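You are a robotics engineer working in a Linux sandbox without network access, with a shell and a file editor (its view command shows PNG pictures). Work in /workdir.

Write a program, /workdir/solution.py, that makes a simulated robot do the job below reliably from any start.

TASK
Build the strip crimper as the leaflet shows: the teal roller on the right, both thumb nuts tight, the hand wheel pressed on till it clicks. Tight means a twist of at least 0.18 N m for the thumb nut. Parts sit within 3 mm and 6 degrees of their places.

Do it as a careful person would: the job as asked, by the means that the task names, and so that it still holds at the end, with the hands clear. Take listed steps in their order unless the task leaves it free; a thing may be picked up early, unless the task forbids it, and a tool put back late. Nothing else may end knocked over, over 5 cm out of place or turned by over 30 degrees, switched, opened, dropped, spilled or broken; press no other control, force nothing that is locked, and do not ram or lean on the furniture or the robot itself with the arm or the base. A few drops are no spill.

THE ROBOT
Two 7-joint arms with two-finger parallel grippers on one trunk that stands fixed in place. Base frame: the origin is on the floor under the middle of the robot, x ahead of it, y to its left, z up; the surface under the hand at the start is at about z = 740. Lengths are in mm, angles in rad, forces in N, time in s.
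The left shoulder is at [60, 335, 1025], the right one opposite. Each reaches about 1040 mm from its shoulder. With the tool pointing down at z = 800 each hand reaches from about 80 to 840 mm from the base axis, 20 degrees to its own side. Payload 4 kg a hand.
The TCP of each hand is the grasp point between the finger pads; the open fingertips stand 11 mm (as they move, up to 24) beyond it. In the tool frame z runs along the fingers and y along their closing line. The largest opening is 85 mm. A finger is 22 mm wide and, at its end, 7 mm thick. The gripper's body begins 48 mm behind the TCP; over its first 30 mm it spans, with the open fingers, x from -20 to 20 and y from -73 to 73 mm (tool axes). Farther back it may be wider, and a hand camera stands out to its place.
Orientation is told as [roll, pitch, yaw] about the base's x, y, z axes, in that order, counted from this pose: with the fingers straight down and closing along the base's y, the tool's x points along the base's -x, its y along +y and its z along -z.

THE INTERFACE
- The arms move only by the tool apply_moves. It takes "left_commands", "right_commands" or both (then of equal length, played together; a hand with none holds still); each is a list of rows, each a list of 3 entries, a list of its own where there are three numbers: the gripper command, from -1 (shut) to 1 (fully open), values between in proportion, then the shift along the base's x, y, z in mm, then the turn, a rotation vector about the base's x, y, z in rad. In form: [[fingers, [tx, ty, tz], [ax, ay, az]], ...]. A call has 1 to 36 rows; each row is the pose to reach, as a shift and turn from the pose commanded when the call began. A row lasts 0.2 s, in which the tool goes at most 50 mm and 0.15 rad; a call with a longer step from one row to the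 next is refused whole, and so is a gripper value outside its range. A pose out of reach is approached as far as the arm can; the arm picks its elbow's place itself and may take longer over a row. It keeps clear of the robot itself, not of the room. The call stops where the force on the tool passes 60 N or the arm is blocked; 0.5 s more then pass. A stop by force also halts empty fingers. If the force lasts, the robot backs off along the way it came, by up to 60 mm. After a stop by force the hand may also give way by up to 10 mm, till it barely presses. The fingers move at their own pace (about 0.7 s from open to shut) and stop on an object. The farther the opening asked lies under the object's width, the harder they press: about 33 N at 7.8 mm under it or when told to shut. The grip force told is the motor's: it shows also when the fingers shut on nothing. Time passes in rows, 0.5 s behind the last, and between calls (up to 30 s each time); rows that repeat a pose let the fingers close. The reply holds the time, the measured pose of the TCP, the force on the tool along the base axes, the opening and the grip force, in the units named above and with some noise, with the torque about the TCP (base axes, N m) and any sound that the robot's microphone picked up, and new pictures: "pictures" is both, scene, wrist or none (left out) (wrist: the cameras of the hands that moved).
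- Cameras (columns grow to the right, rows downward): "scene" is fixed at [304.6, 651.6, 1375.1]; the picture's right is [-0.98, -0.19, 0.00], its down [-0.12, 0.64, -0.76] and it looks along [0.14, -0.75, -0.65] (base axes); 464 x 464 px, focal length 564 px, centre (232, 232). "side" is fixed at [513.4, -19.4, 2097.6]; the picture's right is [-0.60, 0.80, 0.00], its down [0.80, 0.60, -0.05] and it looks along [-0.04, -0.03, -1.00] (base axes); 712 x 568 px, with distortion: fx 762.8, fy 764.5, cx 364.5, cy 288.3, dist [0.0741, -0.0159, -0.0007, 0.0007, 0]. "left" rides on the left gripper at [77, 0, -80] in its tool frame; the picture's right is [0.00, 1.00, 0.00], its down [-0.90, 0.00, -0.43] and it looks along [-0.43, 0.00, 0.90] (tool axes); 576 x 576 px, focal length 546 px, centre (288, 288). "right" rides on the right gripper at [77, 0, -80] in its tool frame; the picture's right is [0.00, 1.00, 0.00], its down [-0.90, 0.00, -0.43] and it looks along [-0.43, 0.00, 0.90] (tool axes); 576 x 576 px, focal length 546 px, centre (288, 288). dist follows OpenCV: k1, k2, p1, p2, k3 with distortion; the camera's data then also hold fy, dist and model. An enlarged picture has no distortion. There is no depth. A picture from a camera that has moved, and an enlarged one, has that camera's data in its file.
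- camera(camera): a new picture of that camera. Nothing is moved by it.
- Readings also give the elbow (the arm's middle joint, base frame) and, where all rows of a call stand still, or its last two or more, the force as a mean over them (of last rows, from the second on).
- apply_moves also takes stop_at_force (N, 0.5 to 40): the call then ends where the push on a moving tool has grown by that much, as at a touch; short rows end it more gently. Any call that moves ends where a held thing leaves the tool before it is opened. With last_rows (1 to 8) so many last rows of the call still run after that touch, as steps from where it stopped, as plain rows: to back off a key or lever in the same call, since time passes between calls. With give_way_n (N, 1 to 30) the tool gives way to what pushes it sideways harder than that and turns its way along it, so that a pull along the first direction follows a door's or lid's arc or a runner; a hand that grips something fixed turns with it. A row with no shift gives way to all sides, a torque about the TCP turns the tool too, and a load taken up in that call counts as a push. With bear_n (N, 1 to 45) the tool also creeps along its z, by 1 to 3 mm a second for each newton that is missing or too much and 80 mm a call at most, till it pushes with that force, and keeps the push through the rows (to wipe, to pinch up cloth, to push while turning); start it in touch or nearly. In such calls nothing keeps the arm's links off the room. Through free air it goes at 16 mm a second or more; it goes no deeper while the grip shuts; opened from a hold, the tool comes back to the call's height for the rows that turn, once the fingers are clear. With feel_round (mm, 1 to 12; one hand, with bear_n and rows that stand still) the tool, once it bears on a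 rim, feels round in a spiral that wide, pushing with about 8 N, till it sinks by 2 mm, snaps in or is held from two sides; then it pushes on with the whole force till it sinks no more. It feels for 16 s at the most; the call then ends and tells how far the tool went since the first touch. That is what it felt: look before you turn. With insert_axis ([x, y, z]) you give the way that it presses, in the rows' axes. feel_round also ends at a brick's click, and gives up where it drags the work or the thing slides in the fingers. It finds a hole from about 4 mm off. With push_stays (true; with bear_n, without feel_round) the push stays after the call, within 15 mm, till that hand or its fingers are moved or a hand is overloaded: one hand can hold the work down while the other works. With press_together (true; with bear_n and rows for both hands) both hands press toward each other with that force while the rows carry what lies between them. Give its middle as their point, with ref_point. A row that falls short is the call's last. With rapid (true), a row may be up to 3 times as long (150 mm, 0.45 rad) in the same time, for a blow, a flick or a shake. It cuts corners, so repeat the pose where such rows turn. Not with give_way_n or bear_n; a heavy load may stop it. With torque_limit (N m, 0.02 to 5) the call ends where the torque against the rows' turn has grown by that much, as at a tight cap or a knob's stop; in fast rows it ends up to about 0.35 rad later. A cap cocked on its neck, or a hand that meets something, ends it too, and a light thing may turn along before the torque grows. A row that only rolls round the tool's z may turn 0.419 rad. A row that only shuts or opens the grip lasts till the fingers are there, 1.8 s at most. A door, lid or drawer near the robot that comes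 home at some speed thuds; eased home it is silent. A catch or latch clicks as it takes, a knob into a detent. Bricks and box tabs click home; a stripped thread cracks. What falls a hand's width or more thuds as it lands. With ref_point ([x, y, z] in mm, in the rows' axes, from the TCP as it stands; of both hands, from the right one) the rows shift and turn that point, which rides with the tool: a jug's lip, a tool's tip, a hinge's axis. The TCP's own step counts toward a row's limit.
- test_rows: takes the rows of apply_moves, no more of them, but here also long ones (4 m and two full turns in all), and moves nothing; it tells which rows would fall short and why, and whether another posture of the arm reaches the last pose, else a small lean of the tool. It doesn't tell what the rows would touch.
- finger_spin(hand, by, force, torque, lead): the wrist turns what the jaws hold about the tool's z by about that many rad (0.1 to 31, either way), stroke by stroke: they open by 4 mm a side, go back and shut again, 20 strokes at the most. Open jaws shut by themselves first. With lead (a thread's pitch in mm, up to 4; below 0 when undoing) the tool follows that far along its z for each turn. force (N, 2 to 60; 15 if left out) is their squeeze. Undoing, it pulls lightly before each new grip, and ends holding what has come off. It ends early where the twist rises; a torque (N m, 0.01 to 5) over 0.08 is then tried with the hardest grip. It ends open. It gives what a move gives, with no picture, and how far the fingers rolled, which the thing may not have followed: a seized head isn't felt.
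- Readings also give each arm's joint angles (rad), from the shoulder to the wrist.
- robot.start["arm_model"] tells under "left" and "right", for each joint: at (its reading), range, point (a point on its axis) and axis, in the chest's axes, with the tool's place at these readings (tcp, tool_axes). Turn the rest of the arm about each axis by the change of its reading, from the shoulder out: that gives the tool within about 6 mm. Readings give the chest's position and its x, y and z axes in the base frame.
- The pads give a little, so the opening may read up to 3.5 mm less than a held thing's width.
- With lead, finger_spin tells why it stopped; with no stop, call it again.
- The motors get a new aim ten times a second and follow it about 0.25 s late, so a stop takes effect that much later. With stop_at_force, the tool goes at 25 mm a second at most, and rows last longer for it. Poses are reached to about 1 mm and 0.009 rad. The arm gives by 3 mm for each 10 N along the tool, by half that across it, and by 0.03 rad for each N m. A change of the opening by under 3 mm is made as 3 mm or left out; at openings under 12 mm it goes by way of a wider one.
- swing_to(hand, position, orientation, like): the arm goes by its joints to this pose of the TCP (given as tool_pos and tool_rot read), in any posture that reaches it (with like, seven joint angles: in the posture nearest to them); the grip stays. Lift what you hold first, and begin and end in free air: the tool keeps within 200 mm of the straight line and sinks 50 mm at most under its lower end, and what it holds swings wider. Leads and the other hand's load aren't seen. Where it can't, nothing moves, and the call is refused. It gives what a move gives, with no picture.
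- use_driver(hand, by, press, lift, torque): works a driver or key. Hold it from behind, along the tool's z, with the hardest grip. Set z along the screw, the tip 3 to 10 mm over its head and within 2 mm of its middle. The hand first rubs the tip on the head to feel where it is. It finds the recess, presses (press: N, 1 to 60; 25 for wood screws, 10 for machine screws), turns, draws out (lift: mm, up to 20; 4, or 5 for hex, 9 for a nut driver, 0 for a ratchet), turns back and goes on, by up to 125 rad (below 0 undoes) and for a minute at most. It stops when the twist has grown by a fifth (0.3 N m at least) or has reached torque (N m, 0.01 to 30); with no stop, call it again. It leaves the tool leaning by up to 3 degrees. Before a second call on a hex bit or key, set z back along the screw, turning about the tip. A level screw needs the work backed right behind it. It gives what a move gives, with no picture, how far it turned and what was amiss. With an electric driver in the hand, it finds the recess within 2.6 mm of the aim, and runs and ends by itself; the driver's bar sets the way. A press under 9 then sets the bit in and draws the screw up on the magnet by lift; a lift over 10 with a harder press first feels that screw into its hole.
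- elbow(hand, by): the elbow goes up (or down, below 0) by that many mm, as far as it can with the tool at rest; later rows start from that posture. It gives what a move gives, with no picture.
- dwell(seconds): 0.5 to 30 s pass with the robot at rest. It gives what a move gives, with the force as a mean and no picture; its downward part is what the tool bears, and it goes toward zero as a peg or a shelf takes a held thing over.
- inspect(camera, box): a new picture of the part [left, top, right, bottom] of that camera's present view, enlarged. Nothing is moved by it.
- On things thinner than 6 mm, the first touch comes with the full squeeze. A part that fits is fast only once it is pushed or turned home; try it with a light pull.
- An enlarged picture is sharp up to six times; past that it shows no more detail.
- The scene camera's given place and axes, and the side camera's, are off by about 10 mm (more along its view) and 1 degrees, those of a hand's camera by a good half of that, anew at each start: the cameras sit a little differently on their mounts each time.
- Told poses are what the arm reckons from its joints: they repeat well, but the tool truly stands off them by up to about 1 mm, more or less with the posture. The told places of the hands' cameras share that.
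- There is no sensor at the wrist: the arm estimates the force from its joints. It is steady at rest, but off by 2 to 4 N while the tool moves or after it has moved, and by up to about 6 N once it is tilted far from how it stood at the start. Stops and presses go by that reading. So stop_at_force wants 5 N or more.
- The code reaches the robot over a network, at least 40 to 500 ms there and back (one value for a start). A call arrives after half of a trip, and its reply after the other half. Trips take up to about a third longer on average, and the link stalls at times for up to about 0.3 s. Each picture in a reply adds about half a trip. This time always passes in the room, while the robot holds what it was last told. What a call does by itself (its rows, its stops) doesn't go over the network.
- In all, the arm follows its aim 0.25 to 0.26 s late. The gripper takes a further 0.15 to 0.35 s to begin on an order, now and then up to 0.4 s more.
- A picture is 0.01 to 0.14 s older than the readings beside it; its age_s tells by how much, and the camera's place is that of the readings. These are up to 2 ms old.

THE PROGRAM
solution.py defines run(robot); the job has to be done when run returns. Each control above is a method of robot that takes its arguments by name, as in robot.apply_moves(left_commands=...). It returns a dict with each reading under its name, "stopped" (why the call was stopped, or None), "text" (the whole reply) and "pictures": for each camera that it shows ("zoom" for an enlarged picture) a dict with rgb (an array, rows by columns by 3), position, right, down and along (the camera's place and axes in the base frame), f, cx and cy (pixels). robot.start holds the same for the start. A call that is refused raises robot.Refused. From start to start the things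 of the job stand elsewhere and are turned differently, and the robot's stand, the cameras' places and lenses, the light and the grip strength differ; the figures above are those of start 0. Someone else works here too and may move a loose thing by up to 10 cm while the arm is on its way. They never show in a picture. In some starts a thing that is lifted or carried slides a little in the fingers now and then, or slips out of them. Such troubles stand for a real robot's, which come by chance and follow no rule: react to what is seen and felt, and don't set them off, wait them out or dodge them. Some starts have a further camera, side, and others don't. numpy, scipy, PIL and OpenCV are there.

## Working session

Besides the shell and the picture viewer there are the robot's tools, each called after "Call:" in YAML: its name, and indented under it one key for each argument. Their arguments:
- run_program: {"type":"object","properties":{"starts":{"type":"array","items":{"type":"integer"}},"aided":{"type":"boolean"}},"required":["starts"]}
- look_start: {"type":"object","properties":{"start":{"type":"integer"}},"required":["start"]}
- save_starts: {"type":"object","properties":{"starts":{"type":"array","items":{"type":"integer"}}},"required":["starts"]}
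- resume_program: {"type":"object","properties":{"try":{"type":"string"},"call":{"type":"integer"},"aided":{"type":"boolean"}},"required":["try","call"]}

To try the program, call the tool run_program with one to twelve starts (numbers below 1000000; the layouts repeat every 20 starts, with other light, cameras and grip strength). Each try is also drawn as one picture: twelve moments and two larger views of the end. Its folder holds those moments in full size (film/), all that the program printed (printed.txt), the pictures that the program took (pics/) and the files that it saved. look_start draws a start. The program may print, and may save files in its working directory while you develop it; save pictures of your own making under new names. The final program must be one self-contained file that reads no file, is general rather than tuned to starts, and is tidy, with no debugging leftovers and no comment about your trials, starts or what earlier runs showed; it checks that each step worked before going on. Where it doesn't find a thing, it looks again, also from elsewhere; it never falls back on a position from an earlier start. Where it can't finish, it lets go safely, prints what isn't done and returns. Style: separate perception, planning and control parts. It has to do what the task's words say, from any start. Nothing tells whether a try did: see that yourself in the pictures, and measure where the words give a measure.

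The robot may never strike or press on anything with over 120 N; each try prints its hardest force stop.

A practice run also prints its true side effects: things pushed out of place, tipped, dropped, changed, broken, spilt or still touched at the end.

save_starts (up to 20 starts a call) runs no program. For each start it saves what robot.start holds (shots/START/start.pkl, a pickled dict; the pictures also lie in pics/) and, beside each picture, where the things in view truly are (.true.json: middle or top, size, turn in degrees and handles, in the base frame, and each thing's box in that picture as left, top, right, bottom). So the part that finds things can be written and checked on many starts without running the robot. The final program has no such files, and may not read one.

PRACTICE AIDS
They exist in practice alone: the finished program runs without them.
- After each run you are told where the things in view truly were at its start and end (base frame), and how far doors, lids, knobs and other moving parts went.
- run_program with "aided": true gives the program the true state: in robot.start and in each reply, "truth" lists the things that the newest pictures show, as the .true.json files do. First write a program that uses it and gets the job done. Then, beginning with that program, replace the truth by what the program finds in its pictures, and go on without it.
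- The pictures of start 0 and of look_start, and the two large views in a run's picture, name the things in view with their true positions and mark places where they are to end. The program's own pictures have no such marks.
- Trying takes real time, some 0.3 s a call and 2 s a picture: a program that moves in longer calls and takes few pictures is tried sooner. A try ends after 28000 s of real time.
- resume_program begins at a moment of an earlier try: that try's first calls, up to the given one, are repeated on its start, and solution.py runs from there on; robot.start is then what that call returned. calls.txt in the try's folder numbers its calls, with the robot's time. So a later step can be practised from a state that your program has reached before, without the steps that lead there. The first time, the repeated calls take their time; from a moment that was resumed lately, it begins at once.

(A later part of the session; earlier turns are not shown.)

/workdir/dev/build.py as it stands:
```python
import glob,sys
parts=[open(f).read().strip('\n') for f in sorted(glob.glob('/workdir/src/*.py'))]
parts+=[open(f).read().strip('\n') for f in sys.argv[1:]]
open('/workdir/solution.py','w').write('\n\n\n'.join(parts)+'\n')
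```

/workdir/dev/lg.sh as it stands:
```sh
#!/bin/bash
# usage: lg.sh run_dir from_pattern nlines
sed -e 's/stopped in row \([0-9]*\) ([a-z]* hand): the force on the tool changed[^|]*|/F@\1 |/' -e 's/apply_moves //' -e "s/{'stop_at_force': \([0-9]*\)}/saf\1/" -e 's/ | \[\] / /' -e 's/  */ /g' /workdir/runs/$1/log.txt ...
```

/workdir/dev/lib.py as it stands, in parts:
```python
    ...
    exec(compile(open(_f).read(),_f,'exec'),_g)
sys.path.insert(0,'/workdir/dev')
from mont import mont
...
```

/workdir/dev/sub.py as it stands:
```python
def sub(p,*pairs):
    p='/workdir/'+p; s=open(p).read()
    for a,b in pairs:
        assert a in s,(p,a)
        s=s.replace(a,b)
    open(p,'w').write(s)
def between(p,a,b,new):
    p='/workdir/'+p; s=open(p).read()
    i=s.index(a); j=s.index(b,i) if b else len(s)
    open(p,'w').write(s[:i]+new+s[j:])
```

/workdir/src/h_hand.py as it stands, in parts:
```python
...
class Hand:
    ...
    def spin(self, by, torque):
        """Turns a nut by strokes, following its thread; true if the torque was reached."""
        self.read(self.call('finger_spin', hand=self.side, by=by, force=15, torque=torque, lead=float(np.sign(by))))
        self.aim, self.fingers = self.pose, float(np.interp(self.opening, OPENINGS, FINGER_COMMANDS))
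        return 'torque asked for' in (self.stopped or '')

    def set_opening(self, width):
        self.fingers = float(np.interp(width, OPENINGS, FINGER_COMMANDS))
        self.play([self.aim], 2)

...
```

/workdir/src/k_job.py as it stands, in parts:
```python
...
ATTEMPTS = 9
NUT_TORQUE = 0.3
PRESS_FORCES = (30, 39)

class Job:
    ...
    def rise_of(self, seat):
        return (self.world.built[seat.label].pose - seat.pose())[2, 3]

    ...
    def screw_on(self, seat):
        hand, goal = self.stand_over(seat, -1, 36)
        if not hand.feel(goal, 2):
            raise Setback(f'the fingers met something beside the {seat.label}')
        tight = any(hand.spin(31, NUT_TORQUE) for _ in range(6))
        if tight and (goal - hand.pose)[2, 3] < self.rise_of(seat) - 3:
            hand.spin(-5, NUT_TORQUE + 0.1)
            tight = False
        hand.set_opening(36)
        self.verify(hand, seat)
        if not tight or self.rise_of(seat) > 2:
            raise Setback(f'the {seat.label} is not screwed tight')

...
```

```bash
cd /workdir && dev/lg.sh 014_start3 '=====' 120 420 | grep -v -e confirm -e held -e ' base 0' | sed -e "s/finger_spin {'hand': 'right', //" -e 's/the twist at the wrist rose to the torque asked for/TORQUE/' | cut -c1-330
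```

```text
[490 0s] ===== right thumb nut
[490 0s] pick right nut [ 291. -369. 745.] cost 5.4 open 39 yaw,tilt (2.88, array([ 0.08, 0.29, -0. ]))
[503 1087s] saf6 | F@26 F [1.0, 1.1, 1.1] T [-0.11, 0.19, 0.11] P [295.1, -370.4, 764.7] w 39.2
[505 1090s] take True 25.6 26
[507 1094s] target (array([ 483., -121., 809.]), np.float64(0.2))
[512 1102s] feel True off home [ 0.2 0.7 19.8 -0. -0.4 -0.4]
[517 1110s] saf6 | F@14 F [1.7, 0.6, 1.9] T [-0.07, 0.27, 0.05] P [485.5, -118.0, 827.9] w 25.6
[517 1110s] feel False off home [-0.2 -0.2 6.6 -0. 0. 0.2]
[521 1115s] d008 built nut 0.79 d [-0. 0.1 6.3 0. -0.2 -0.5] ERR [ 0.5 -0.7 -0.2] truetilt 0
[526 1189s] 'by': 31, 'force': 15, 'torque': 0.15, 'lead': 1.0} | | ['fingers rolled: 16.232', 'strokes: 6'] F [2.7, 0.8, 0.2] T [-0.08, 0.53, 0.01] P [481.5, -121.2, 827.5] w 38.0
[527 1262s] 'by': 31, 'force': 15, 'torque': 0.15, 'lead': 1.0} | | ['fingers rolled: 15.708', 'strokes: 6'] F [0.8, 0.1, 1.8] T [-0.12, 0.29, 0.13] P [481.6, -121.7, 825.6] w 38.0
[528 1302s] 'by': 31, 'force': 15, 'torque': 0.15, 'lead': 1.0} | TORQUE | ['fingers rolled: 5.62', 'strokes: 4'] F [2.1, -0.8, 0.3] T [0.02, 0.44, -0.07] P [481.6, -122.1, 824.4] w 37.6
[532 1307s] d010 built nut 0.81 d [-0.3 -0. 0.2 -0.3 -0.2 0.9] ERR [ 1.6 -0.6 -0.3] truetilt 0
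[533 1307s] first [{'name': 'crimper base', 'centre': [485.0, -64.0, 775.0], 'size': [160.0, 110.0, 69.0], 'yaw': -94.0, 'tilt': 0, 'foot_top_z': [740.0, 809.0]}, {'name': 'thumb nut', 'centre': [490.0, -6.0, 802.0], 'size': [26.0, 25.0, 13.0], 'yaw': 172.0, 'tilt': 0, 'foot_top_z': [796.0, 809.0]}, {'name': 'thumb nut', 'centre
[538 1330s] 'by': 2, 'force': 15, 'torque': 0.2, 'lead': 1.0} | TORQUE | ['fingers rolled: 0.035', 'strokes: 2'] F [2.0, -0.7, -0.8] T [0.15, 0.3, 0.05] P [481.6, -121.3, 823.6] w 38.0
[539 1330s] TQ 0.2 [('crimper base', -94.0, [485.0, -64.0, 775.0]), ('thumb nut', 172.0, [490.0, -6.0, 802.0]), ('thumb nut', -136.0, [481.0, -121.0, 802.0])]
[540 1342s] 'by': 2, 'force': 15, 'torque': 0.25, 'lead': 1.0} | TORQUE | ['fingers rolled: 0.035', 'strokes: 2'] F [1.3, -0.5, -0.8] T [0.09, 0.24, 0.04] P [481.3, -121.2, 824.0] w 38.0
[541 1342s] TQ 0.25 [('crimper base', -94.0, [485.0, -64.0, 775.0]), ('thumb nut', 172.0, [490.0, -6.0, 802.0]), ('thumb nut', -140.0, [481.0, -121.0, 802.0])]
[542 1355s] 'by': 2, 'force': 15, 'torque': 0.3, 'lead': 1.0} | TORQUE | ['fingers rolled: 0.017', 'strokes: 2'] F [1.6, -0.6, 0.5] T [-0.01, 0.24, 0.01] P [481.7, -121.0, 823.9] w 38.0
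[543 1355s] TQ 0.3 [('crimper base', -94.0, [485.0, -64.0, 775.0]), ('thumb nut', 172.0, [490.0, -6.0, 802.0]), ('thumb nut', -142.0, [481.0, -121.0, 802.0])]
[544 1368s] 'by': 2, 'force': 15, 'torque': 0.3, 'lead': 1.0} | TORQUE | ['fingers rolled: 0.0', 'strokes: 2'] F [2.1, -1.0, 1.3] T [0.14, 0.48, 0.06] P [481.7, -120.9, 823.8] w 38.0
[545 1368s] TQ 0.3 [('crimper base', -94.0, [485.0, -64.0, 775.0]), ('thumb nut', 172.0, [489.0, -6.0, 802.0]), ('thumb nut', -143.0, [481.0, -121.0, 802.0])]
[546 1385s] 'by': 2, 'force': 15, 'torque': 0.35, 'lead': 1.0} | | ['fingers rolled: 2.007', 'strokes: 2'] F [2.8, -0.1, -0.4] T [-0.03, 0.69, -0.06] P [480.9, -122.1, 824.3] w 38.0
[547 1385s] TQ 0.35 [('crimper base', -94.0, [485.0, -64.0, 775.0]), ('thumb nut', 172.0, [489.0, -6.0, 802.0]), ('thumb nut', -144.0, [481.0, -122.0, 802.0])]
[548 1416s] 'by': 2, 'force': 15, 'torque': 0.4, 'lead': 1.0} | | ['fingers rolled: 2.007', 'strokes: 3'] F [1.3, -0.1, 0.6] T [0.13, 0.29, 0.04] P [481.3, -121.5, 825.0] w 38.8
[549 1416s] TQ 0.4 [('crimper base', -94.0, [485.0, -64.0, 775.0]), ('thumb nut', 172.0, [489.0, -6.0, 802.0]), ('thumb nut', -145.0, [481.0, -122.0, 802.0])]
[550 1440s] 'by': 2, 'force': 15, 'torque': 0.45, 'lead': 1.0} | | ['fingers rolled: 2.007', 'strokes: 2'] F [1.5, 0.1, 1.0] T [-0.02, 0.28, 0.0] P [480.8, -121.8, 825.7] w 39.2
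[551 1440s] TQ 0.45 [('crimper base', -94.0, [485.0, -64.0, 775.0]), ('thumb nut', 172.0, [489.0, -6.0, 802.0]), ('thumb nut', -146.0, [481.0, -122.0, 802.0])]
[552 1463s] 'by': 2, 'force': 15, 'torque': 0.5, 'lead': 1.0} | | ['fingers rolled: 2.007', 'strokes: 3'] F [1.0, -0.8, 1.9] T [0.01, 0.29, -0.08] P [480.4, -121.8, 825.9] w 38.0
[553 1463s] TQ 0.5 [('crimper base', -94.0, [485.0, -64.0, 775.0]), ('thumb nut', 172.0, [489.0, -6.0, 802.0]), ('thumb nut', -146.0, [481.0, -122.0, 802.0])]
[554 1487s] 'by': 2, 'force': 15, 'torque': 0.6, 'lead': 1.0} | | ['fingers rolled: 2.007', 'strokes: 3'] F [2.2, -0.5, 1.3] T [-0.01, 0.46, 0.04] P [481.0, -121.6, 826.6] w 37.6
[555 1487s] TQ 0.6 [('crimper base', -94.0, [485.0, -64.0, 775.0]), ('thumb nut', 172.0, [489.0, -6.0, 802.0]), ('thumb nut', -147.0, [481.0, -122.0, 802.0])]
[556 1511s] 'by': 2, 'force': 15, 'torque': 0.8, 'lead': 1.0} | | ['fingers rolled: 2.007', 'strokes: 3'] F [2.0, -1.4, 1.0] T [0.1, 0.45, 0.01] P [480.7, -121.9, 827.4] w 38.8
[557 1511s] TQ 0.8 [('crimper base', -94.0, [485.0, -64.0, 775.0]), ('thumb nut', 172.0, [489.0, -6.0, 802.0]), ('thumb nut', -148.0, [481.0, -122.0, 802.0])]
[558 1534s] 'by': 2, 'force': 15, 'torque': 1.2, 'lead': 1.0} | | ['fingers rolled: 2.007', 'strokes: 3'] F [2.6, 0.5, 1.1] T [-0.1, 0.63, -0.13] P [481.1, -121.2, 828.3] w 38.4
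[559 1534s] TQ 1.2 [('crimper base', -94.0, [485.0, -64.0, 775.0]), ('thumb nut', 172.0, [489.0, -6.0, 802.0]), ('thumb nut', -148.0, [481.0, -122.0, 802.0])]
[562 1538s] d012 built nut 0.74 d [-0.3 0. -0.4 0. -0.3 0.8] ERR [ 1.1 0.5 -1.2] truetilt 0
[562 1538s] ===== hand wheel
[562 1538s] pick right wheel [ 415. -381. 758.] cost 1.5 open 52 yaw,tilt (3.09, array([ 0., -0., 0.]))
[571 1556s] take True 38.8 39.4
[573 1559s] target (array([485., -81., 818.]), np.float64(0.3))
[578 1567s] feel True off home [-0.6 -0.2 16.8 0.1 0.1 0.4]
[583 1575s] saf15 | F@15 F [2.8, -0.4, 0.9] T [0.07, 0.68, 0.0] P [485.0, -80.3, 842.3] w 38.8
[583 1575s] feel False off home [ 0.7 0.7 7. -0.3 -0. -0.1]
[585 1581s] feel True off home [ 1. 0.6 0.6 -0.1 -0.6 -0.1]
[589 1586s] d020 built wheel 0.76 d [-0.4 -0.4 2.2 0.6 -0.6 0.1] ERR [ 1.8 -0.4 0.7] truetilt 0
[594 1601s] saf30 | | ['heard: snap'] F [-4.9, -3.1, 28.5] T [-0.21, 0.53, -0.04] P [485.4, -80.6, 850.2] w 0.0
[598 1607s] d022 built wheel 0.81 d [-0.1 -0.2 0.6 0.2 -0.5 0.3] ERR [ 1.8 -0.3 -0. ] truetilt 0
```

```bash
cd /workdir && python - <<'E'
import sys; sys.path.insert(0,'/workdir/dev')
from sub import *
sub('src/b_parts.py',("push=15","push=22"))
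sub('src/k_job.py',("NUT_TORQUE = 0.3\n","TIGHT_TORQUE, FINAL_TORQUE = 0.21, 0.29\n"))
between('src/k_job.py',"        tight = any(","        hand.set_opening(36)","""        tight, rise, sunk = False, self.rise_of(seat), 0
        for _ in range(6):
            if not tight and sunk < rise + 2:
                tight = hand.spin(2 * np.pi * np.clip(rise + 2 - sunk, 0.5, 4.5), TIGHT_TORQUE)
                sunk = (goal - hand.pose)[2, 3]
        if tight and sunk < rise - 3.5:  # it binds before it is down
            hand.spin(-5, FINAL_TORQUE)
            tight = False
        elif tight:
            hand.spin(1, FINAL_TORQUE)
""")
E
python dev/build.py dev/x_log.py
```

```text
(no output)
```

Call:
run_program:
  starts: [20,21,22,24,25,26,27,28,29,30,31,33]
  aided: true

```text
start 20: the program ran to its end; ended at 1845 s after 595 calls; force stops 0; side effects: none; picture: runs/015_start20/film.png
truly, at the start (base frame, mm): crimper base middle [446.0, 4.0, 775.0], turned -102.0 degrees; axle pin middle [515.0, 289.0, 772.0], turned -94.0 degrees; thick washer middle [508.0, 196.0, 758.0], turned -94.0 degrees; spacer middle [599.0, -300.0, 753.0], turned 151.0 degrees; slotted strip guide middle [375.0, 289.0, 767.0], turned -94.0 degrees; axle pin middle [512.0, 244.0, 772.0], turned -94.0 degrees; thick washer middle [506.0, 158.0, 758.0], turned -94.0 degrees; spacer middle [445.0, -265.0, 761.0], turned -90.0 degrees; slotted strip guide middle [580.0, 161.0, 746.0], turned -69.0 degrees; short fluted roller middle [565.0, 265.0, 756.0], turned -71.0 degrees; necked fluted roller middle [414.0, 154.0, 771.0], turned -12.0 degrees; top plate middle [515.0, -280.0, 762.0], turned -90.0 degrees; thumb nut middle [303.0, -181.0, 746.0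], turned -80.0 degrees; thumb nut middle [297.0, -350.0, 746.0], turned 167.0 degrees; hand wheel middle [405.0, -338.0, 759.0], turned -90.0 degrees; board of rollers middle [441.0, 235.0, 751.0], turned -94.0 degrees
truly, at the end (base frame, mm): crimper base middle [446.0, 4.0, 775.0], turned -101.0 degrees; axle pin middle [442.0, -13.0, 773.0], turned -166.0 degrees; thick washer middle [443.0, -13.0, 766.0], turned -63.0 degrees; spacer middle [458.0, 61.0, 777.0], turned -161.0 degrees; slotted strip guide middle [481.0, -3.0, 768.0], turned -102.0 degrees; axle pin middle [449.0, 21.0, 773.0], turned -121.0 degrees; thick washer middle [449.0, 22.0, 766.0], turned -75.0 degrees; spacer middle [434.0, -52.0, 777.0], turned -93.0 degrees; slotted strip guide middle [411.0, 11.0, 768.0], turned -102.0 degrees; short fluted roller middle [450.0, 22.0, 779.0], turned -153.0 degrees; necked fluted roller middle [442.0, -13.0, 791.0], turned -13.0 degrees; top plate middle [446.0, 4.0, 793.0], turned -102.0 degrees; thumb nut middle [457.0, 61.0, 802.0], turned -86.0 degrees; thumb nut middle [434.0, -53.0, 802.0], turned -171.0 degrees; hand wheel middle [442.0, -13.0, 816.0], turned 29.0 degrees; board of frame parts middle [450.0, -280.0, 750.0], turned -90.0 degrees
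The crimper is built.

start 21: the program ran to its end; ended at 1758 s after 887 calls; force stops 0; side effects: none; picture: runs/015_start21/film.png
truly, at the start (base frame, mm): crimper base middle [385.0, 16.0, 775.0], turned -122.0 degrees; axle pin middle [470.0, 340.0, 772.0], turned -90.0 degrees; thick washer middle [470.0, 246.0, 758.0], turned -90.0 degrees; spacer middle [604.0, -264.0, 753.0], turned -10.0 degrees; slotted strip guide middle [330.0, 330.0, 767.0], turned -90.0 degrees; axle pin middle [470.0, 295.0, 772.0], turned -90.0 degrees; thick washer middle [470.0, 208.0, 758.0], turned -90.0 degrees; spacer middle [395.0, -215.0, 761.0], turned -90.0 degrees; slotted strip guide middle [242.0, -28.0, 759.0], turned 170.0 degrees; short fluted roller middle [584.0, 362.0, 751.0], turned 58.0 degrees; necked fluted roller middle [412.0, 212.0, 771.0], turned -47.0 degrees; top plate middle [465.0, -230.0, 762.0], turned -90.0 degrees; thumb nut middle [242.0, -87.0, 746.0], turned 129.0 degrees; thumb nut middle [233.0, -159.0, 746.0], turned 172.0 degrees; hand wheel middle [355.0, -288.0, 759.0], turned -90.0 degrees; board of rollers middle [400.0, 280.0, 751.0], turned -90.0 degrees
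truly, at the end (base frame, mm): crimper base middle [385.0, 16.0, 775.0], turned -122.0 degrees; axle pin middle [394.0, 31.0, 773.0], turned 177.0 degrees; thick washer middle [394.0, 31.0, 766.0], turned -80.0 degrees; spacer middle [605.0, -263.0, 753.0], turned -10.0 degrees; slotted strip guide middle [355.0, 35.0, 768.0], turned -122.0 degrees; axle pin middle [376.0, 2.0, 773.0], turned 168.0 degrees; thick washer middle [376.0, 2.0, 766.0], turned -93.0 degrees; spacer middle [589.0, -269.0, 748.0], turned -143.0 degrees; slotted strip guide middle [415.0, -3.0, 768.0], turned -122.0 degrees; short fluted roller middle [394.0, 31.0, 779.0], turned -45.0 degrees; necked fluted roller middle [376.0, 2.0, 791.0], turned -135.0 degrees; top plate middle [465.0, -230.0, 762.0], turned -90.0 degrees; thumb nut middle [242.0, -87.0, 746.0], turned 129.0 degrees; thumb nut middle [233.0, -159.0, 746.0], turned 172.0 degrees; hand wheel middle [355.0, -288.0, 759.0], turned -90.0 degrees; board of rollers middle [400.0, 280.0, 751.0], turned -90.0 degrees
 in build
    self.persist(self.to_do[0].label, lambda: self.do_step(self.to_do[0]))
    ~~~~~~~~~~~~^^^^^^^^^^^^^^^^^^^^^^^^^^^^^^^^^^^^^^^^^^^^^^^^^^^^^^^^^^
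  File "solution.py", line 1998, in persist
    raise Setback(f'giving up on the {label}')
<run_path>.Setback: giving up on the left spacer

During handling of the above exception, another exception occurred:

Traceback (most recent call last):
  File "solution.py", line 2126, in run
    if not globals().get('RESUME'): return _run(Spy(robot))
                                           ~~~~^^^^^^^^^^^^
  File "solution.py", line 2037, in run
    print(setback)
    ~~~~~^^^^^^^^^
  File "solution.py", line 2121, in print
    if 'file' in k or a[0].startswith(('Not done','The crimper','Traceback')) or 'File "' in a[0]: _print(*a,**k)
                      ^^^^^^^^^^^^^^^
AttributeError: 'Setback' object has no attribute 'startswith'

start 22: the program ran to its end; ended at 1816 s after 620 calls; force stops 0; side effects: none; picture: runs/015_start22/film.png
truly, at the start (base frame, mm): crimper base middle [435.0, -127.0, 775.0], turned -69.0 degrees; axle pin middle [508.0, 184.0, 772.0], turned -96.0 degrees; thick washer middle [498.0, 90.0, 758.0], turned -96.0 degrees; spacer middle [378.0, -508.0, 753.0], turned -100.0 degrees; slotted strip guide middle [368.0, 189.0, 767.0], turned -96.0 degrees; axle pin middle [504.0, 139.0, 772.0], turned -96.0 degrees; thick washer middle [494.0, 53.0, 758.0], turned -96.0 degrees; spacer middle [445.0, -365.0, 761.0], turned -90.0 degrees; slotted strip guide middle [601.0, 89.0, 759.0], turned -84.0 degrees; short fluted roller middle [454.0, 210.0, 759.0], turned -157.0 degrees; necked fluted roller middle [385.0, 58.0, 771.0], turned 177.0 degrees; top plate middle [515.0, -380.0, 762.0], turned -90.0 degrees; thumb nut middle [273.0, -220.0, 746.0], turned 144.0 degrees; thumb nut middle [380.0, -374.0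, 754.0], turned -90.0 degrees; hand wheel middle [308.0, -376.0, 751.0], turned -179.0 degrees; board of frame parts middle [450.0, -380.0, 750.0], turned -90.0 degrees
truly, at the end (base frame, mm): crimper base middle [435.0, -126.0, 775.0], turned -69.0 degrees; axle pin middle [441.0, -142.0, 773.0], turned -100.0 degrees; thick washer middle [442.0, -142.0, 766.0], turned -63.0 degrees; spacer middle [456.0, -180.0, 777.0], turned 10.0 degrees; slotted strip guide middle [468.0, -113.0, 768.0], turned -69.0 degrees; axle pin middle [428.0, -110.0, 773.0], turned -119.0 degrees; thick washer middle [428.0, -110.0, 766.0], turned -60.0 degrees; spacer middle [414.0, -72.0, 777.0], turned 6.0 degrees; slotted strip guide middle [402.0, -139.0, 768.0], turned -69.0 degrees; short fluted roller middle [429.0, -110.0, 779.0], turned 162.0 degrees; necked fluted roller middle [441.0, -143.0, 791.0], turned 145.0 degrees; top plate middle [435.0, -126.0, 793.0], turned -69.0 degrees; thumb nut middle [414.0, -72.0, 802.0], turned 140.0 degrees; thumb nut middle [456.0, -180.0, 802.0], turned -29.0 degrees; hand wheel middle [441.0, -143.0, 816.0], turned -139.0 degrees; board of frame parts middle [450.0, -380.0, 750.0], turned -90.0 degrees
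The crimper is built.

start 24: the program ran to its end; ended at 1964 s after 797 calls; force stops 0; side effects: none; picture: runs/015_start24/film.png
truly, at the start (base frame, mm): crimper base middle [477.0, 15.0, 775.0], turned -96.0 degrees; axle pin middle [518.0, 353.0, 772.0], turned -77.0 degrees; thick washer middle [538.0, 261.0, 758.0], turned -77.0 degrees; spacer middle [617.0, -237.0, 753.0], turned -112.0 degrees; slotted strip guide middle [383.0, 313.0, 767.0], turned -77.0 degrees; axle pin middle [527.0, 309.0, 772.0], turned -77.0 degrees; thick washer middle [546.0, 224.0, 758.0], turned -77.0 degrees; spacer middle [445.0, -215.0, 761.0], turned -90.0 degrees; slotted strip guide middle [401.0, 364.0, 767.0], turned 23.0 degrees; short fluted roller middle [571.0, 354.0, 756.0], turned 52.0 degrees; necked fluted roller middle [499.0, 214.0, 771.0], turned -73.0 degrees; top plate middle [515.0, -230.0, 762.0], turned -90.0 degrees; thumb nut middle [333.0, -195.0, 751.0], turned 172.0 degrees; thumb nut middle [293.0, -210.0, 746.0], turned -80.0 degrees; hand wheel middle [405.0, -288.0, 759.0], turned -90.0 degrees; board of frame parts middle [450.0, -230.0, 750.0], turned -90.0 degrees
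truly, at the end (base frame, mm): crimper base middle [476.0, 15.0, 775.0], turned -96.0 degrees; axle pin middle [475.0, -2.0, 773.0], turned -144.0 degrees; thick washer middle [478.0, 32.0, 766.0], turned -54.0 degrees; spacer middle [482.0, 72.0, 777.0], turned -73.0 degrees; slotted strip guide middle [441.0, 18.0, 768.0], turned -96.0 degrees; axle pin middle [478.0, 32.0, 773.0], turned -114.0 degrees; thick washer middle [474.0, -2.0, 766.0], turned -129.0 degrees; spacer middle [470.0, -43.0, 777.0], turned -52.0 degrees; slotted strip guide middle [512.0, 11.0, 768.0], turned 84.0 degrees; short fluted roller middle [478.0, 32.0, 779.0], turned -45.0 degrees; necked fluted roller middle [475.0, -2.0, 791.0], turned -135.0 degrees; top plate middle [476.0, 15.0, 793.0], turned -96.0 degrees; thumb nut middle [470.0, -43.0, 802.0], turned 143.0 degrees; thumb nut middle [482.0, 72.0, 802.0], turned -129.0 degrees; hand wheel middle [475.0, -2.0, 816.0], turned -166.0 degrees; board of rollers middle [462.0, 279.0, 751.0], turned -77.0 degrees
The crimper is built.

start 25: the program ran to its end; ended at 1772 s after 611 calls; force stops 0; side effects: none; picture: runs/015_start25/film.png
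truly, at the start (base frame, mm): crimper base middle [390.0, -125.0, 775.0], turned -64.0 degrees; axle pin middle [450.0, 205.0, 772.0], turned -86.0 degrees; thick washer middle [456.0, 111.0, 758.0], turned -86.0 degrees; spacer middle [294.0, -383.0, 761.0], turned 121.0 degrees; slotted strip guide middle [311.0, 185.0, 767.0], turned -86.0 degrees; axle pin middle [453.0, 160.0, 772.0], turned -86.0 degrees; thick washer middle [459.0, 73.0, 758.0], turned -86.0 degrees; spacer middle [393.0, -364.0, 761.0], turned -90.0 degrees; slotted strip guide middle [538.0, 97.0, 759.0], turned -83.0 degrees; short fluted roller middle [270.0, 246.0, 755.0], turned 9.0 degrees; necked fluted roller middle [370.0, 57.0, 771.0], turned 102.0 degrees; top plate middle [463.0, -379.0, 762.0], turned -90.0 degrees; thumb nut middle [254.0, -246.0, 746.0], turned -68.0 degrees; thumb nut middle [236.0, -296.0, 746.0], turned 106.0 degrees; hand wheel middle [354.0, -437.0, 759.0], turned -90.0 degrees; board of rollers middle [384.0, 140.0, 751.0], turned -86.0 degrees
truly, at the end (base frame, mm): crimper base middle [389.0, -124.0, 775.0], turned -65.0 degrees; axle pin middle [397.0, -140.0, 773.0], turned -122.0 degrees; thick washer middle [397.0, -141.0, 766.0], turned -62.0 degrees; spacer middle [414.0, -177.0, 777.0], turned 102.0 degrees; slotted strip guide middle [356.0, -139.0, 768.0], turned 115.0 degrees; axle pin middle [382.0, -109.0, 773.0], turned -106.0 degrees; thick washer middle [382.0, -109.0, 766.0], turned -61.0 degrees; spacer middle [365.0, -72.0, 777.0], turned -4.0 degrees; slotted strip guide middle [422.0, -109.0, 768.0], turned -65.0 degrees; short fluted roller middle [382.0, -109.0, 779.0], turned -38.0 degrees; necked fluted roller middle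 [396.0, -141.0, 791.0], turned 96.0 degrees; top plate middle [389.0, -124.0, 793.0], turned -65.0 degrees; thumb nut middle [365.0, -72.0, 802.0], turned -73.0 degrees; thumb nut middle [414.0, -177.0, 802.0], turned 127.0 degrees; hand wheel middle [396.0, -141.0, 816.0], turned 25.0 degrees; board of frame parts middle [398.0, -380.0, 750.0], turned -90.0 degrees
The crimper is built.

start 26: the program did not end by itself; ended at 94 s after 53 calls; force stops 0; side effects: none; picture: runs/015_start26/film.png
truly, at the start (base frame, mm): crimper base middle [485.0, -177.0, 775.0], turned -86.0 degrees; axle pin middle [524.0, 139.0, 772.0], turned -93.0 degrees; thick washer middle [519.0, 45.0, 758.0], turned -93.0 degrees; spacer middle [289.0, -273.0, 753.0], turned 174.0 degrees; slotted strip guide middle [384.0, 137.0, 767.0], turned -93.0 degrees; axle pin middle [522.0, 94.0, 772.0], turned -93.0 degrees; thick washer middle [517.0, 7.0, 758.0], turned -93.0 degrees; spacer middle [445.0, -415.0, 761.0], turned -90.0 degrees; slotted strip guide middle [292.0, 82.0, 759.0], turned -61.0 degrees; short fluted roller middle [499.0, 191.0, 756.0], turned 142.0 degrees; necked fluted roller middle [453.0, 1.0, 771.0], turned -66.0 degrees; top plate middle [515.0, -430.0, 762.0], turned -90.0 degrees; thumb nut middle [285.0, -320.0, 746.0], turned 17.0 degrees; thumb nut middle [314.0, -400.0, 746.0], turned 127.0 degrees; hand wheel middle [405.0, -488.0, 759.0], turned -90.0 degrees; board of frame parts middle [450.0, -430.0, 750.0], turned -90.0 degrees
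truly, at the end (base frame, mm): crimper base middle [485.0, -177.0, 775.0], turned -86.0 degrees; axle pin middle [524.0, 139.0, 772.0], turned -93.0 degrees; thick washer middle [519.0, 45.0, 758.0], turned -93.0 degrees; spacer middle [289.0, -273.0, 753.0], turned 174.0 degrees; slotted strip guide middle [384.0, 137.0, 767.0], turned -93.0 degrees; axle pin middle [522.0, 94.0, 772.0], turned -93.0 degrees; thick washer middle [517.0, 7.0, 758.0], turned -93.0 degrees; spacer middle [445.0, -415.0, 761.0], turned -90.0 degrees; slotted strip guide middle [292.0, 82.0, 759.0], turned -61.0 degrees; short fluted roller middle [499.0, 191.0, 756.0], turned 142.0 degrees; necked fluted roller middle [453.0, 1.0, 771.0], turned -66.0 degrees; top plate middle [515.0, -430.0, 762.0], turned -90.0 degrees; thumb nut middle [285.0, -320.0, 746.0], turned 17.0 degrees; thumb nut middle [314.0, -400.0, 746.0], turned 127.0 degrees; hand wheel middle [405.0, -488.0, 759.0], turned -90.0 degrees; board of frame parts middle [450.0, -430.0, 750.0], turned -90.0 degrees

start 27: the program ran to its end; ended at 1704 s after 675 calls; force stops 0; side effects: none; picture: runs/015_start27/film.png
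truly, at the start (base frame, mm): crimper base middle [568.0, -17.0, 775.0], turned -65.0 degrees; axle pin middle [620.0, 290.0, 772.0], turned -90.0 degrees; thick washer middle [620.0, 196.0, 758.0], turned -90.0 degrees; spacer middle [398.0, 99.0, 753.0], turned 34.0 degrees; slotted strip guide middle [480.0, 280.0, 767.0], turned -90.0 degrees; axle pin middle [620.0, 245.0, 772.0], turned -90.0 degrees; thick washer middle [620.0, 158.0, 758.0], turned -90.0 degrees; spacer middle [545.0, -265.0, 761.0], turned -90.0 degrees; slotted strip guide middle [406.0, 148.0, 759.0], turned -168.0 degrees; short fluted roller middle [673.0, 221.0, 756.0], turned -51.0 degrees; necked fluted roller middle [559.0, 193.0, 771.0], turned -143.0 degrees; top plate middle [615.0, -280.0, 762.0], turned -90.0 degrees; thumb nut middle [392.0, -239.0, 746.0], turned -159.0 degrees; thumb nut middle [432.0, -321.0, 750.0], turned 0.0 degrees; hand wheel middle [505.0, -338.0, 759.0], turned -90.0 degrees; board of rollers middle [550.0, 230.0, 751.0], turned -90.0 degrees
truly, at the end (base frame, mm): crimper base middle [567.0, -17.0, 775.0], turned -65.0 degrees; axle pin middle [575.0, -33.0, 773.0], turned -121.0 degrees; thick washer middle [575.0, -33.0, 766.0], turned -35.0 degrees; spacer middle [592.0, -70.0, 777.0], turned 75.0 degrees; slotted strip guide middle [600.0, -3.0, 768.0], turned -65.0 degrees; axle pin middle [560.0, -2.0, 773.0], turned -109.0 degrees; thick washer middle [560.0, -2.0, 766.0], turned -50.0 degrees; spacer middle [543.0, 35.0, 777.0], turned -21.0 degrees; slotted strip guide middle [535.0, -33.0, 768.0], turned 115.0 degrees; short fluted roller middle [560.0, -2.0, 779.0], turned -117.0 degrees; necked fluted roller middle [575.0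, -32.0, 791.0], turned 152.0 degrees; top plate middle [567.0, -17.0, 793.0], turned -65.0 degrees; thumb nut middle [543.0, 35.0, 802.0], turned -159.0 degrees; thumb nut middle [592.0, -70.0, 802.0], turned 38.0 degrees; hand wheel middle [575.0, -32.0, 816.0], turned 25.0 degrees; board of frame parts middle [550.0, -280.0, 750.0], turned -90.0 degrees
The crimper is built.

start 28: the program did not end by itself; ended at 124 s after 83 calls; force stops 0; side effects: none; picture: runs/015_start28/film.png
truly, at the start (base frame, mm): crimper base middle [462.0, -10.0, 775.0], turned -68.0 degrees; axle pin middle [511.0, 288.0, 772.0], turned -90.0 degrees; thick washer middle [511.0, 194.0, 758.0], turned -90.0 degrees; spacer middle [577.0, -361.0, 748.0], turned -88.0 degrees; slotted strip guide middle [371.0, 280.0, 767.0], turned -90.0 degrees; axle pin middle [511.0, 243.0, 772.0], turned -90.0 degrees; thick washer middle [510.0, 156.0, 758.0], turned -90.0 degrees; spacer middle [445.0, -265.0, 761.0], turned -90.0 degrees; slotted strip guide middle [625.0, 218.0, 759.0], turned 59.0 degrees; short fluted roller middle [515.0, 386.0, 751.0], turned -64.0 degrees; necked fluted roller middle [434.0, 284.0, 771.0], turned -168.0 degrees; top plate middle [515.0, -280.0, 762.0], turned -90.0 degrees; thumb nut middle [287.0, -147.0, 746.0], turned -18.0 degrees; thumb nut middle [303.0, -201.0, 746.0], turned 71.0 degrees; hand wheel middle [302.0, -347.0, 751.0], turned -156.0 degrees; board of frame parts middle [450.0, -280.0, 750.0], turned -90.0 degrees
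truly, at the end (base frame, mm): crimper base middle [462.0, -10.0, 775.0], turned -68.0 degrees; axle pin middle [511.0, 288.0, 772.0], turned -90.0 degrees; thick washer middle [511.0, 194.0, 758.0], turned -90.0 degrees; spacer middle [577.0, -361.0, 748.0], turned -88.0 degrees; slotted strip guide middle [371.0, 280.0, 767.0], turned -90.0 degrees; axle pin middle [511.0, 243.0, 772.0], turned -90.0 degrees; thick washer middle [510.0, 156.0, 758.0], turned -90.0 degrees; spacer middle [445.0, -265.0, 761.0], turned -90.0 degrees; slotted strip guide middle [625.0, 218.0, 759.0], turned 59.0 degrees; short fluted roller middle [515.0, 386.0, 751.0], turned -64.0 degrees; necked fluted roller middle [434.0, 284.0, 771.0], turned -168.0 degrees; top plate middle [515.0, -280.0, 762.0], turned -90.0 degrees; thumb nut middle [287.0, -147.0, 746.0], turned -18.0 degrees; thumb nut middle [303.0, -201.0, 746.0], turned 71.0 degrees; hand wheel middle [302.0, -347.0, 751.0], turned -156.0 degrees; board of frame parts middle [450.0, -280.0, 750.0], turned -90.0 degrees

start 29: the program ran to its end; ended at 1650 s after 538 calls; force stops 0; side effects: none; picture: runs/015_start29/film.png
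truly, at the start (base frame, mm): crimper base middle [557.0, -1.0, 775.0], turned -115.0 degrees; axle pin middle [597.0, 290.0, 772.0], turned -89.0 degrees; thick washer middle [600.0, 196.0, 758.0], turned -89.0 degrees; spacer middle [658.0, -368.0, 761.0], turned 145.0 degrees; slotted strip guide middle [458.0, 276.0, 767.0], turned -89.0 degrees; axle pin middle [598.0, 245.0, 772.0], turned -89.0 degrees; thick washer middle [601.0, 158.0, 758.0], turned -89.0 degrees; spacer middle [545.0, -265.0, 761.0], turned -90.0 degrees; slotted strip guide middle [743.0, 365.0, 759.0], turned 110.0 degrees; short fluted roller middle [582.0, 337.0, 757.0], turned 99.0 degrees; necked fluted roller middle [527.0, 180.0, 771.0], turned -89.0 degrees; top plate middle [615.0, -280.0, 762.0], turned -90.0 degrees; thumb nut middle [387.0, -166.0, 746.0], turned -118.0 degrees; thumb nut middle [480.0, -274.0, 754.0], turned -90.0 degrees; hand wheel middle [394.0, -306.0, 751.0], turned -101.0 degrees; board of rollers middle [529.0, 228.0, 751.0], turned -89.0 degrees
truly, at the end (base frame, mm): crimper base middle [557.0, -1.0, 775.0], turned -115.0 degrees; axle pin middle [564.0, 15.0, 773.0], turned -113.0 degrees; thick washer middle [564.0, 15.0, 766.0], turned -83.0 degrees; spacer middle [581.0, 52.0, 777.0], turned 180.0 degrees; slotted strip guide middle [590.0, -16.0, 768.0], turned -115.0 degrees; axle pin middle [549.0, -16.0, 773.0], turned -159.0 degrees; thick washer middle [549.0, -16.0, 766.0], turned -83.0 degrees; spacer middle [532.0, -53.0, 777.0], turned -70.0 degrees; slotted strip guide middle [524.0, 15.0, 768.0], turned 65.0 degrees; short fluted roller middle [564.0, 15.0, 779.0], turned -90.0 degrees; necked fluted roller middle [550.0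, -16.0, 791.0], turned -179.0 degrees; top plate middle [556.0, -1.0, 793.0], turned -115.0 degrees; thumb nut middle [581.0, 52.0, 802.0], turned -115.0 degrees; thumb nut middle [532.0, -53.0, 802.0], turned -94.0 degrees; hand wheel middle [550.0, -16.0, 816.0], turned -65.0 degrees; board of frame parts middle [550.0, -280.0, 750.0], turned -90.0 degrees
The crimper is built.

start 30: the program ran to its end; ended at 1891 s after 599 calls; force stops 0; side effects: none; picture: runs/015_start30/film.png
truly, at the start (base frame, mm): crimper base middle [510.0, -100.0, 775.0], turned -94.0 degrees; axle pin middle [554.0, 225.0, 772.0], turned -89.0 degrees; thick washer middle [556.0, 131.0, 758.0], turned -89.0 degrees; spacer middle [345.0, -170.0, 753.0], turned 132.0 degrees; slotted strip guide middle [414.0, 212.0, 767.0], turned -89.0 degrees; axle pin middle [555.0, 180.0, 772.0], turned -89.0 degrees; thick washer middle [556.0, 93.0, 758.0], turned -89.0 degrees; spacer middle [498.0, -312.0, 761.0], turned -93.0 degrees; slotted strip guide middle [342.0, 288.0, 759.0], turned 28.0 degrees; short fluted roller middle [739.0, 224.0, 751.0], turned -6.0 degrees; necked fluted roller middle [508.0, 102.0, 771.0], turned -13.0 degrees; top plate middle [568.0, -330.0, 762.0], turned -93.0 degrees; thumb nut middle [390.0, -252.0, 751.0], turned -158.0 degrees; thumb nut middle [339.0, -367.0, 746.0], turned -25.0 degrees; hand wheel middle [455.0, -383.0, 759.0], turned -93.0 degrees; board of frame parts middle [503.0, -327.0, 750.0], turned -93.0 degrees
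truly, at the end (base frame, mm): crimper base middle [510.0, -99.0, 775.0], turned -94.0 degrees; axle pin middle [511.0, -82.0, 773.0], turned -138.0 degrees; thick washer middle [512.0, -82.0, 766.0], turned -33.0 degrees; spacer middle [506.0, -157.0, 777.0], turned 158.0 degrees; slotted strip guide middle [546.0, -102.0, 768.0], turned -94.0 degrees; axle pin middle [509.0, -117.0, 773.0], turned -124.0 degrees; thick washer middle [509.0, -117.0, 766.0], turned -123.0 degrees; spacer middle [514.0, -41.0, 777.0], turned -36.0 degrees; slotted strip guide middle [474.0, -97.0, 768.0], turned -94.0 degrees; short fluted roller middle [511.0, -82.0, 779.0], turned -172.0 degrees; necked fluted roller middle [509.0, -116.0, 791.0], turned -56.0 degrees; top plate middle [510.0, -99.0, 793.0], turned -94.0 degrees; thumb nut middle [514.0, -42.0, 802.0], turned 136.0 degrees; thumb nut middle [506.0, -157.0, 802.0], turned -12.0 degrees; hand wheel middle [509.0, -116.0, 816.0], turned -4.0 degrees; board of frame parts middle [503.0, -327.0, 750.0], turned -93.0 degrees
The crimper is built.

start 31: the program ran to its end; ended at 1947 s after 658 calls; force stops 0; side effects: none; picture: runs/015_start31/film.png
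truly, at the start (base frame, mm): crimper base middle [485.0, 33.0, 775.0], turned -100.0 degrees; axle pin middle [570.0, 340.0, 772.0], turned -90.0 degrees; thick washer middle [570.0, 246.0, 758.0], turned -90.0 degrees; spacer middle [377.0, -300.0, 748.0], turned 90.0 degrees; slotted strip guide middle [430.0, 330.0, 767.0], turned -90.0 degrees; axle pin middle [570.0, 295.0, 772.0], turned -90.0 degrees; thick washer middle [570.0, 208.0, 758.0], turned -90.0 degrees; spacer middle [495.0, -215.0, 761.0], turned -90.0 degrees; slotted strip guide middle [636.0, 255.0, 759.0], turned -124.0 degrees; short fluted roller middle [571.0, 432.0, 751.0], turned 146.0 degrees; necked fluted roller middle [517.0, 220.0, 771.0], turned 101.0 degrees; top plate middle [565.0, -230.0, 762.0], turned -90.0 degrees; thumb nut middle [357.0, -77.0, 746.0], turned 162.0 degrees; thumb nut middle [353.0, -172.0, 746.0], turned 77.0 degrees; hand wheel middle [455.0, -288.0, 759.0], turned -90.0 degrees; board of frame parts middle [500.0, -230.0, 750.0], turned -90.0 degrees
truly, at the end (base frame, mm): crimper base middle [484.0, 33.0, 775.0], turned -100.0 degrees; axle pin middle [488.0, 50.0, 773.0], turned -158.0 degrees; thick washer middle [487.0, 50.0, 766.0], turned 155.0 degrees; spacer middle [474.0, -24.0, 777.0], turned 57.0 degrees; slotted strip guide middle [449.0, 40.0, 768.0], turned -100.0 degrees; axle pin middle [481.0, 17.0, 773.0], turned -159.0 degrees; thick washer middle [481.0, 17.0, 766.0], turned -145.0 degrees; spacer middle [495.0, 90.0, 777.0], turned -55.0 degrees; slotted strip guide middle [520.0, 27.0, 768.0], turned -101.0 degrees; short fluted roller middle [488.0, 50.0, 779.0], turned 55.0 degrees; necked fluted roller middle [482.0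, 17.0, 791.0], turned 11.0 degrees; top plate middle [485.0, 33.0, 793.0], turned -100.0 degrees; thumb nut middle [495.0, 90.0, 802.0], turned 163.0 degrees; thumb nut middle [474.0, -24.0, 802.0], turned 54.0 degrees; hand wheel middle [482.0, 17.0, 816.0], turned 30.0 degrees; board of rollers middle [500.0, 281.0, 751.0], turned -90.0 degrees
The crimper is built.

start 33: the program ran to its end; ended at 694 s after 380 calls; force stops 0; side effects: crimper washer0 is still touched; picture: runs/015_start33/film.png
truly, at the start (base frame, mm): crimper base middle [482.0, -46.0, 775.0], turned -101.0 degrees; axle pin middle [574.0, 231.0, 772.0], turned -92.0 degrees; thick washer middle [570.0, 138.0, 758.0], turned -92.0 degrees; spacer middle [684.0, -365.0, 753.0], turned 94.0 degrees; slotted strip guide middle [433.0, 227.0, 767.0], turned -92.0 degrees; axle pin middle [572.0, 186.0, 772.0], turned -92.0 degrees; thick washer middle [569.0, 100.0, 758.0], turned -92.0 degrees; spacer middle [495.0, -315.0, 761.0], turned -90.0 degrees; slotted strip guide middle [356.0, 154.0, 746.0], turned -95.0 degrees; short fluted roller middle [461.0, 357.0, 751.0], turned -48.0 degrees; necked fluted roller middle [523.0, 117.0, 771.0], turned 176.0 degrees; top plate middle [565.0, -330.0, 762.0], turned -90.0 degrees; thumb nut middle [382.0, -283.0, 750.0], turned 145.0 degrees; thumb nut middle [430.0, -324.0, 754.0], turned -90.0 degrees; hand wheel middle [455.0, -388.0, 759.0], turned -90.0 degrees; board of rollers middle [501.0, 174.0, 751.0], turned -92.0 degrees
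truly, at the end (base frame, mm): crimper base middle [482.0, -46.0, 775.0], turned -101.0 degrees; axle pin middle [478.0, -63.0, 773.0], turned -134.0 degrees; thick washer middle [461.0, 290.0, 1004.0], turned 57.0 degrees; spacer middle [684.0, -365.0, 753.0], turned 94.0 degrees; slotted strip guide middle [433.0, 227.0, 767.0], turned -92.0 degrees; axle pin middle [485.0, -29.0, 773.0], turned -148.0 degrees; thick washer middle [569.0, 100.0, 758.0], turned -92.0 degrees; spacer middle [495.0, -315.0, 761.0], turned -90.0 degrees; slotted strip guide middle [356.0, 154.0, 746.0], turned -95.0 degrees; short fluted roller middle [461.0, 357.0, 751.0], turned -48.0 degrees; necked fluted roller middle [523.0, 117.0, 771.0], turned 176.0 degrees; top plate middle [565.0, -330.0, 762.0], turned -90.0 degrees; thumb nut middle [382.0, -283.0, 750.0], turned 145.0 degrees; thumb nut middle [430.0, -324.0, 754.0], turned -90.0 degrees; hand wheel middle [455.0, -388.0, 759.0], turned -90.0 degrees; board of rollers middle [501.0, 174.0, 751.0], turned -92.0 degrees
 in build
    self.persist(self.to_do[0].label, lambda: self.do_step(self.to_do[0]))
    ~~~~~~~~~~~~^^^^^^^^^^^^^^^^^^^^^^^^^^^^^^^^^^^^^^^^^^^^^^^^^^^^^^^^^^
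  File "solution.py", line 1998, in persist
    raise Setback(f'giving up on the {label}')
<run_path>.Setback: giving up on the left washer

During handling of the above exception, another exception occurred:

Traceback (most recent call last):
  File "solution.py", line 2126, in run
    if not globals().get('RESUME'): return _run(Spy(robot))
                                           ~~~~^^^^^^^^^^^^
  File "solution.py", line 2037, in run
    print(setback)
    ~~~~~^^^^^^^^^
  File "solution.py", line 2121, in print
    if 'file' in k or a[0].startswith(('Not done','The crimper','Traceback')) or 'File "' in a[0]: _print(*a,**k)
                      ^^^^^^^^^^^^^^^
AttributeError: 'Setback' object has no attribute 'startswith'
```

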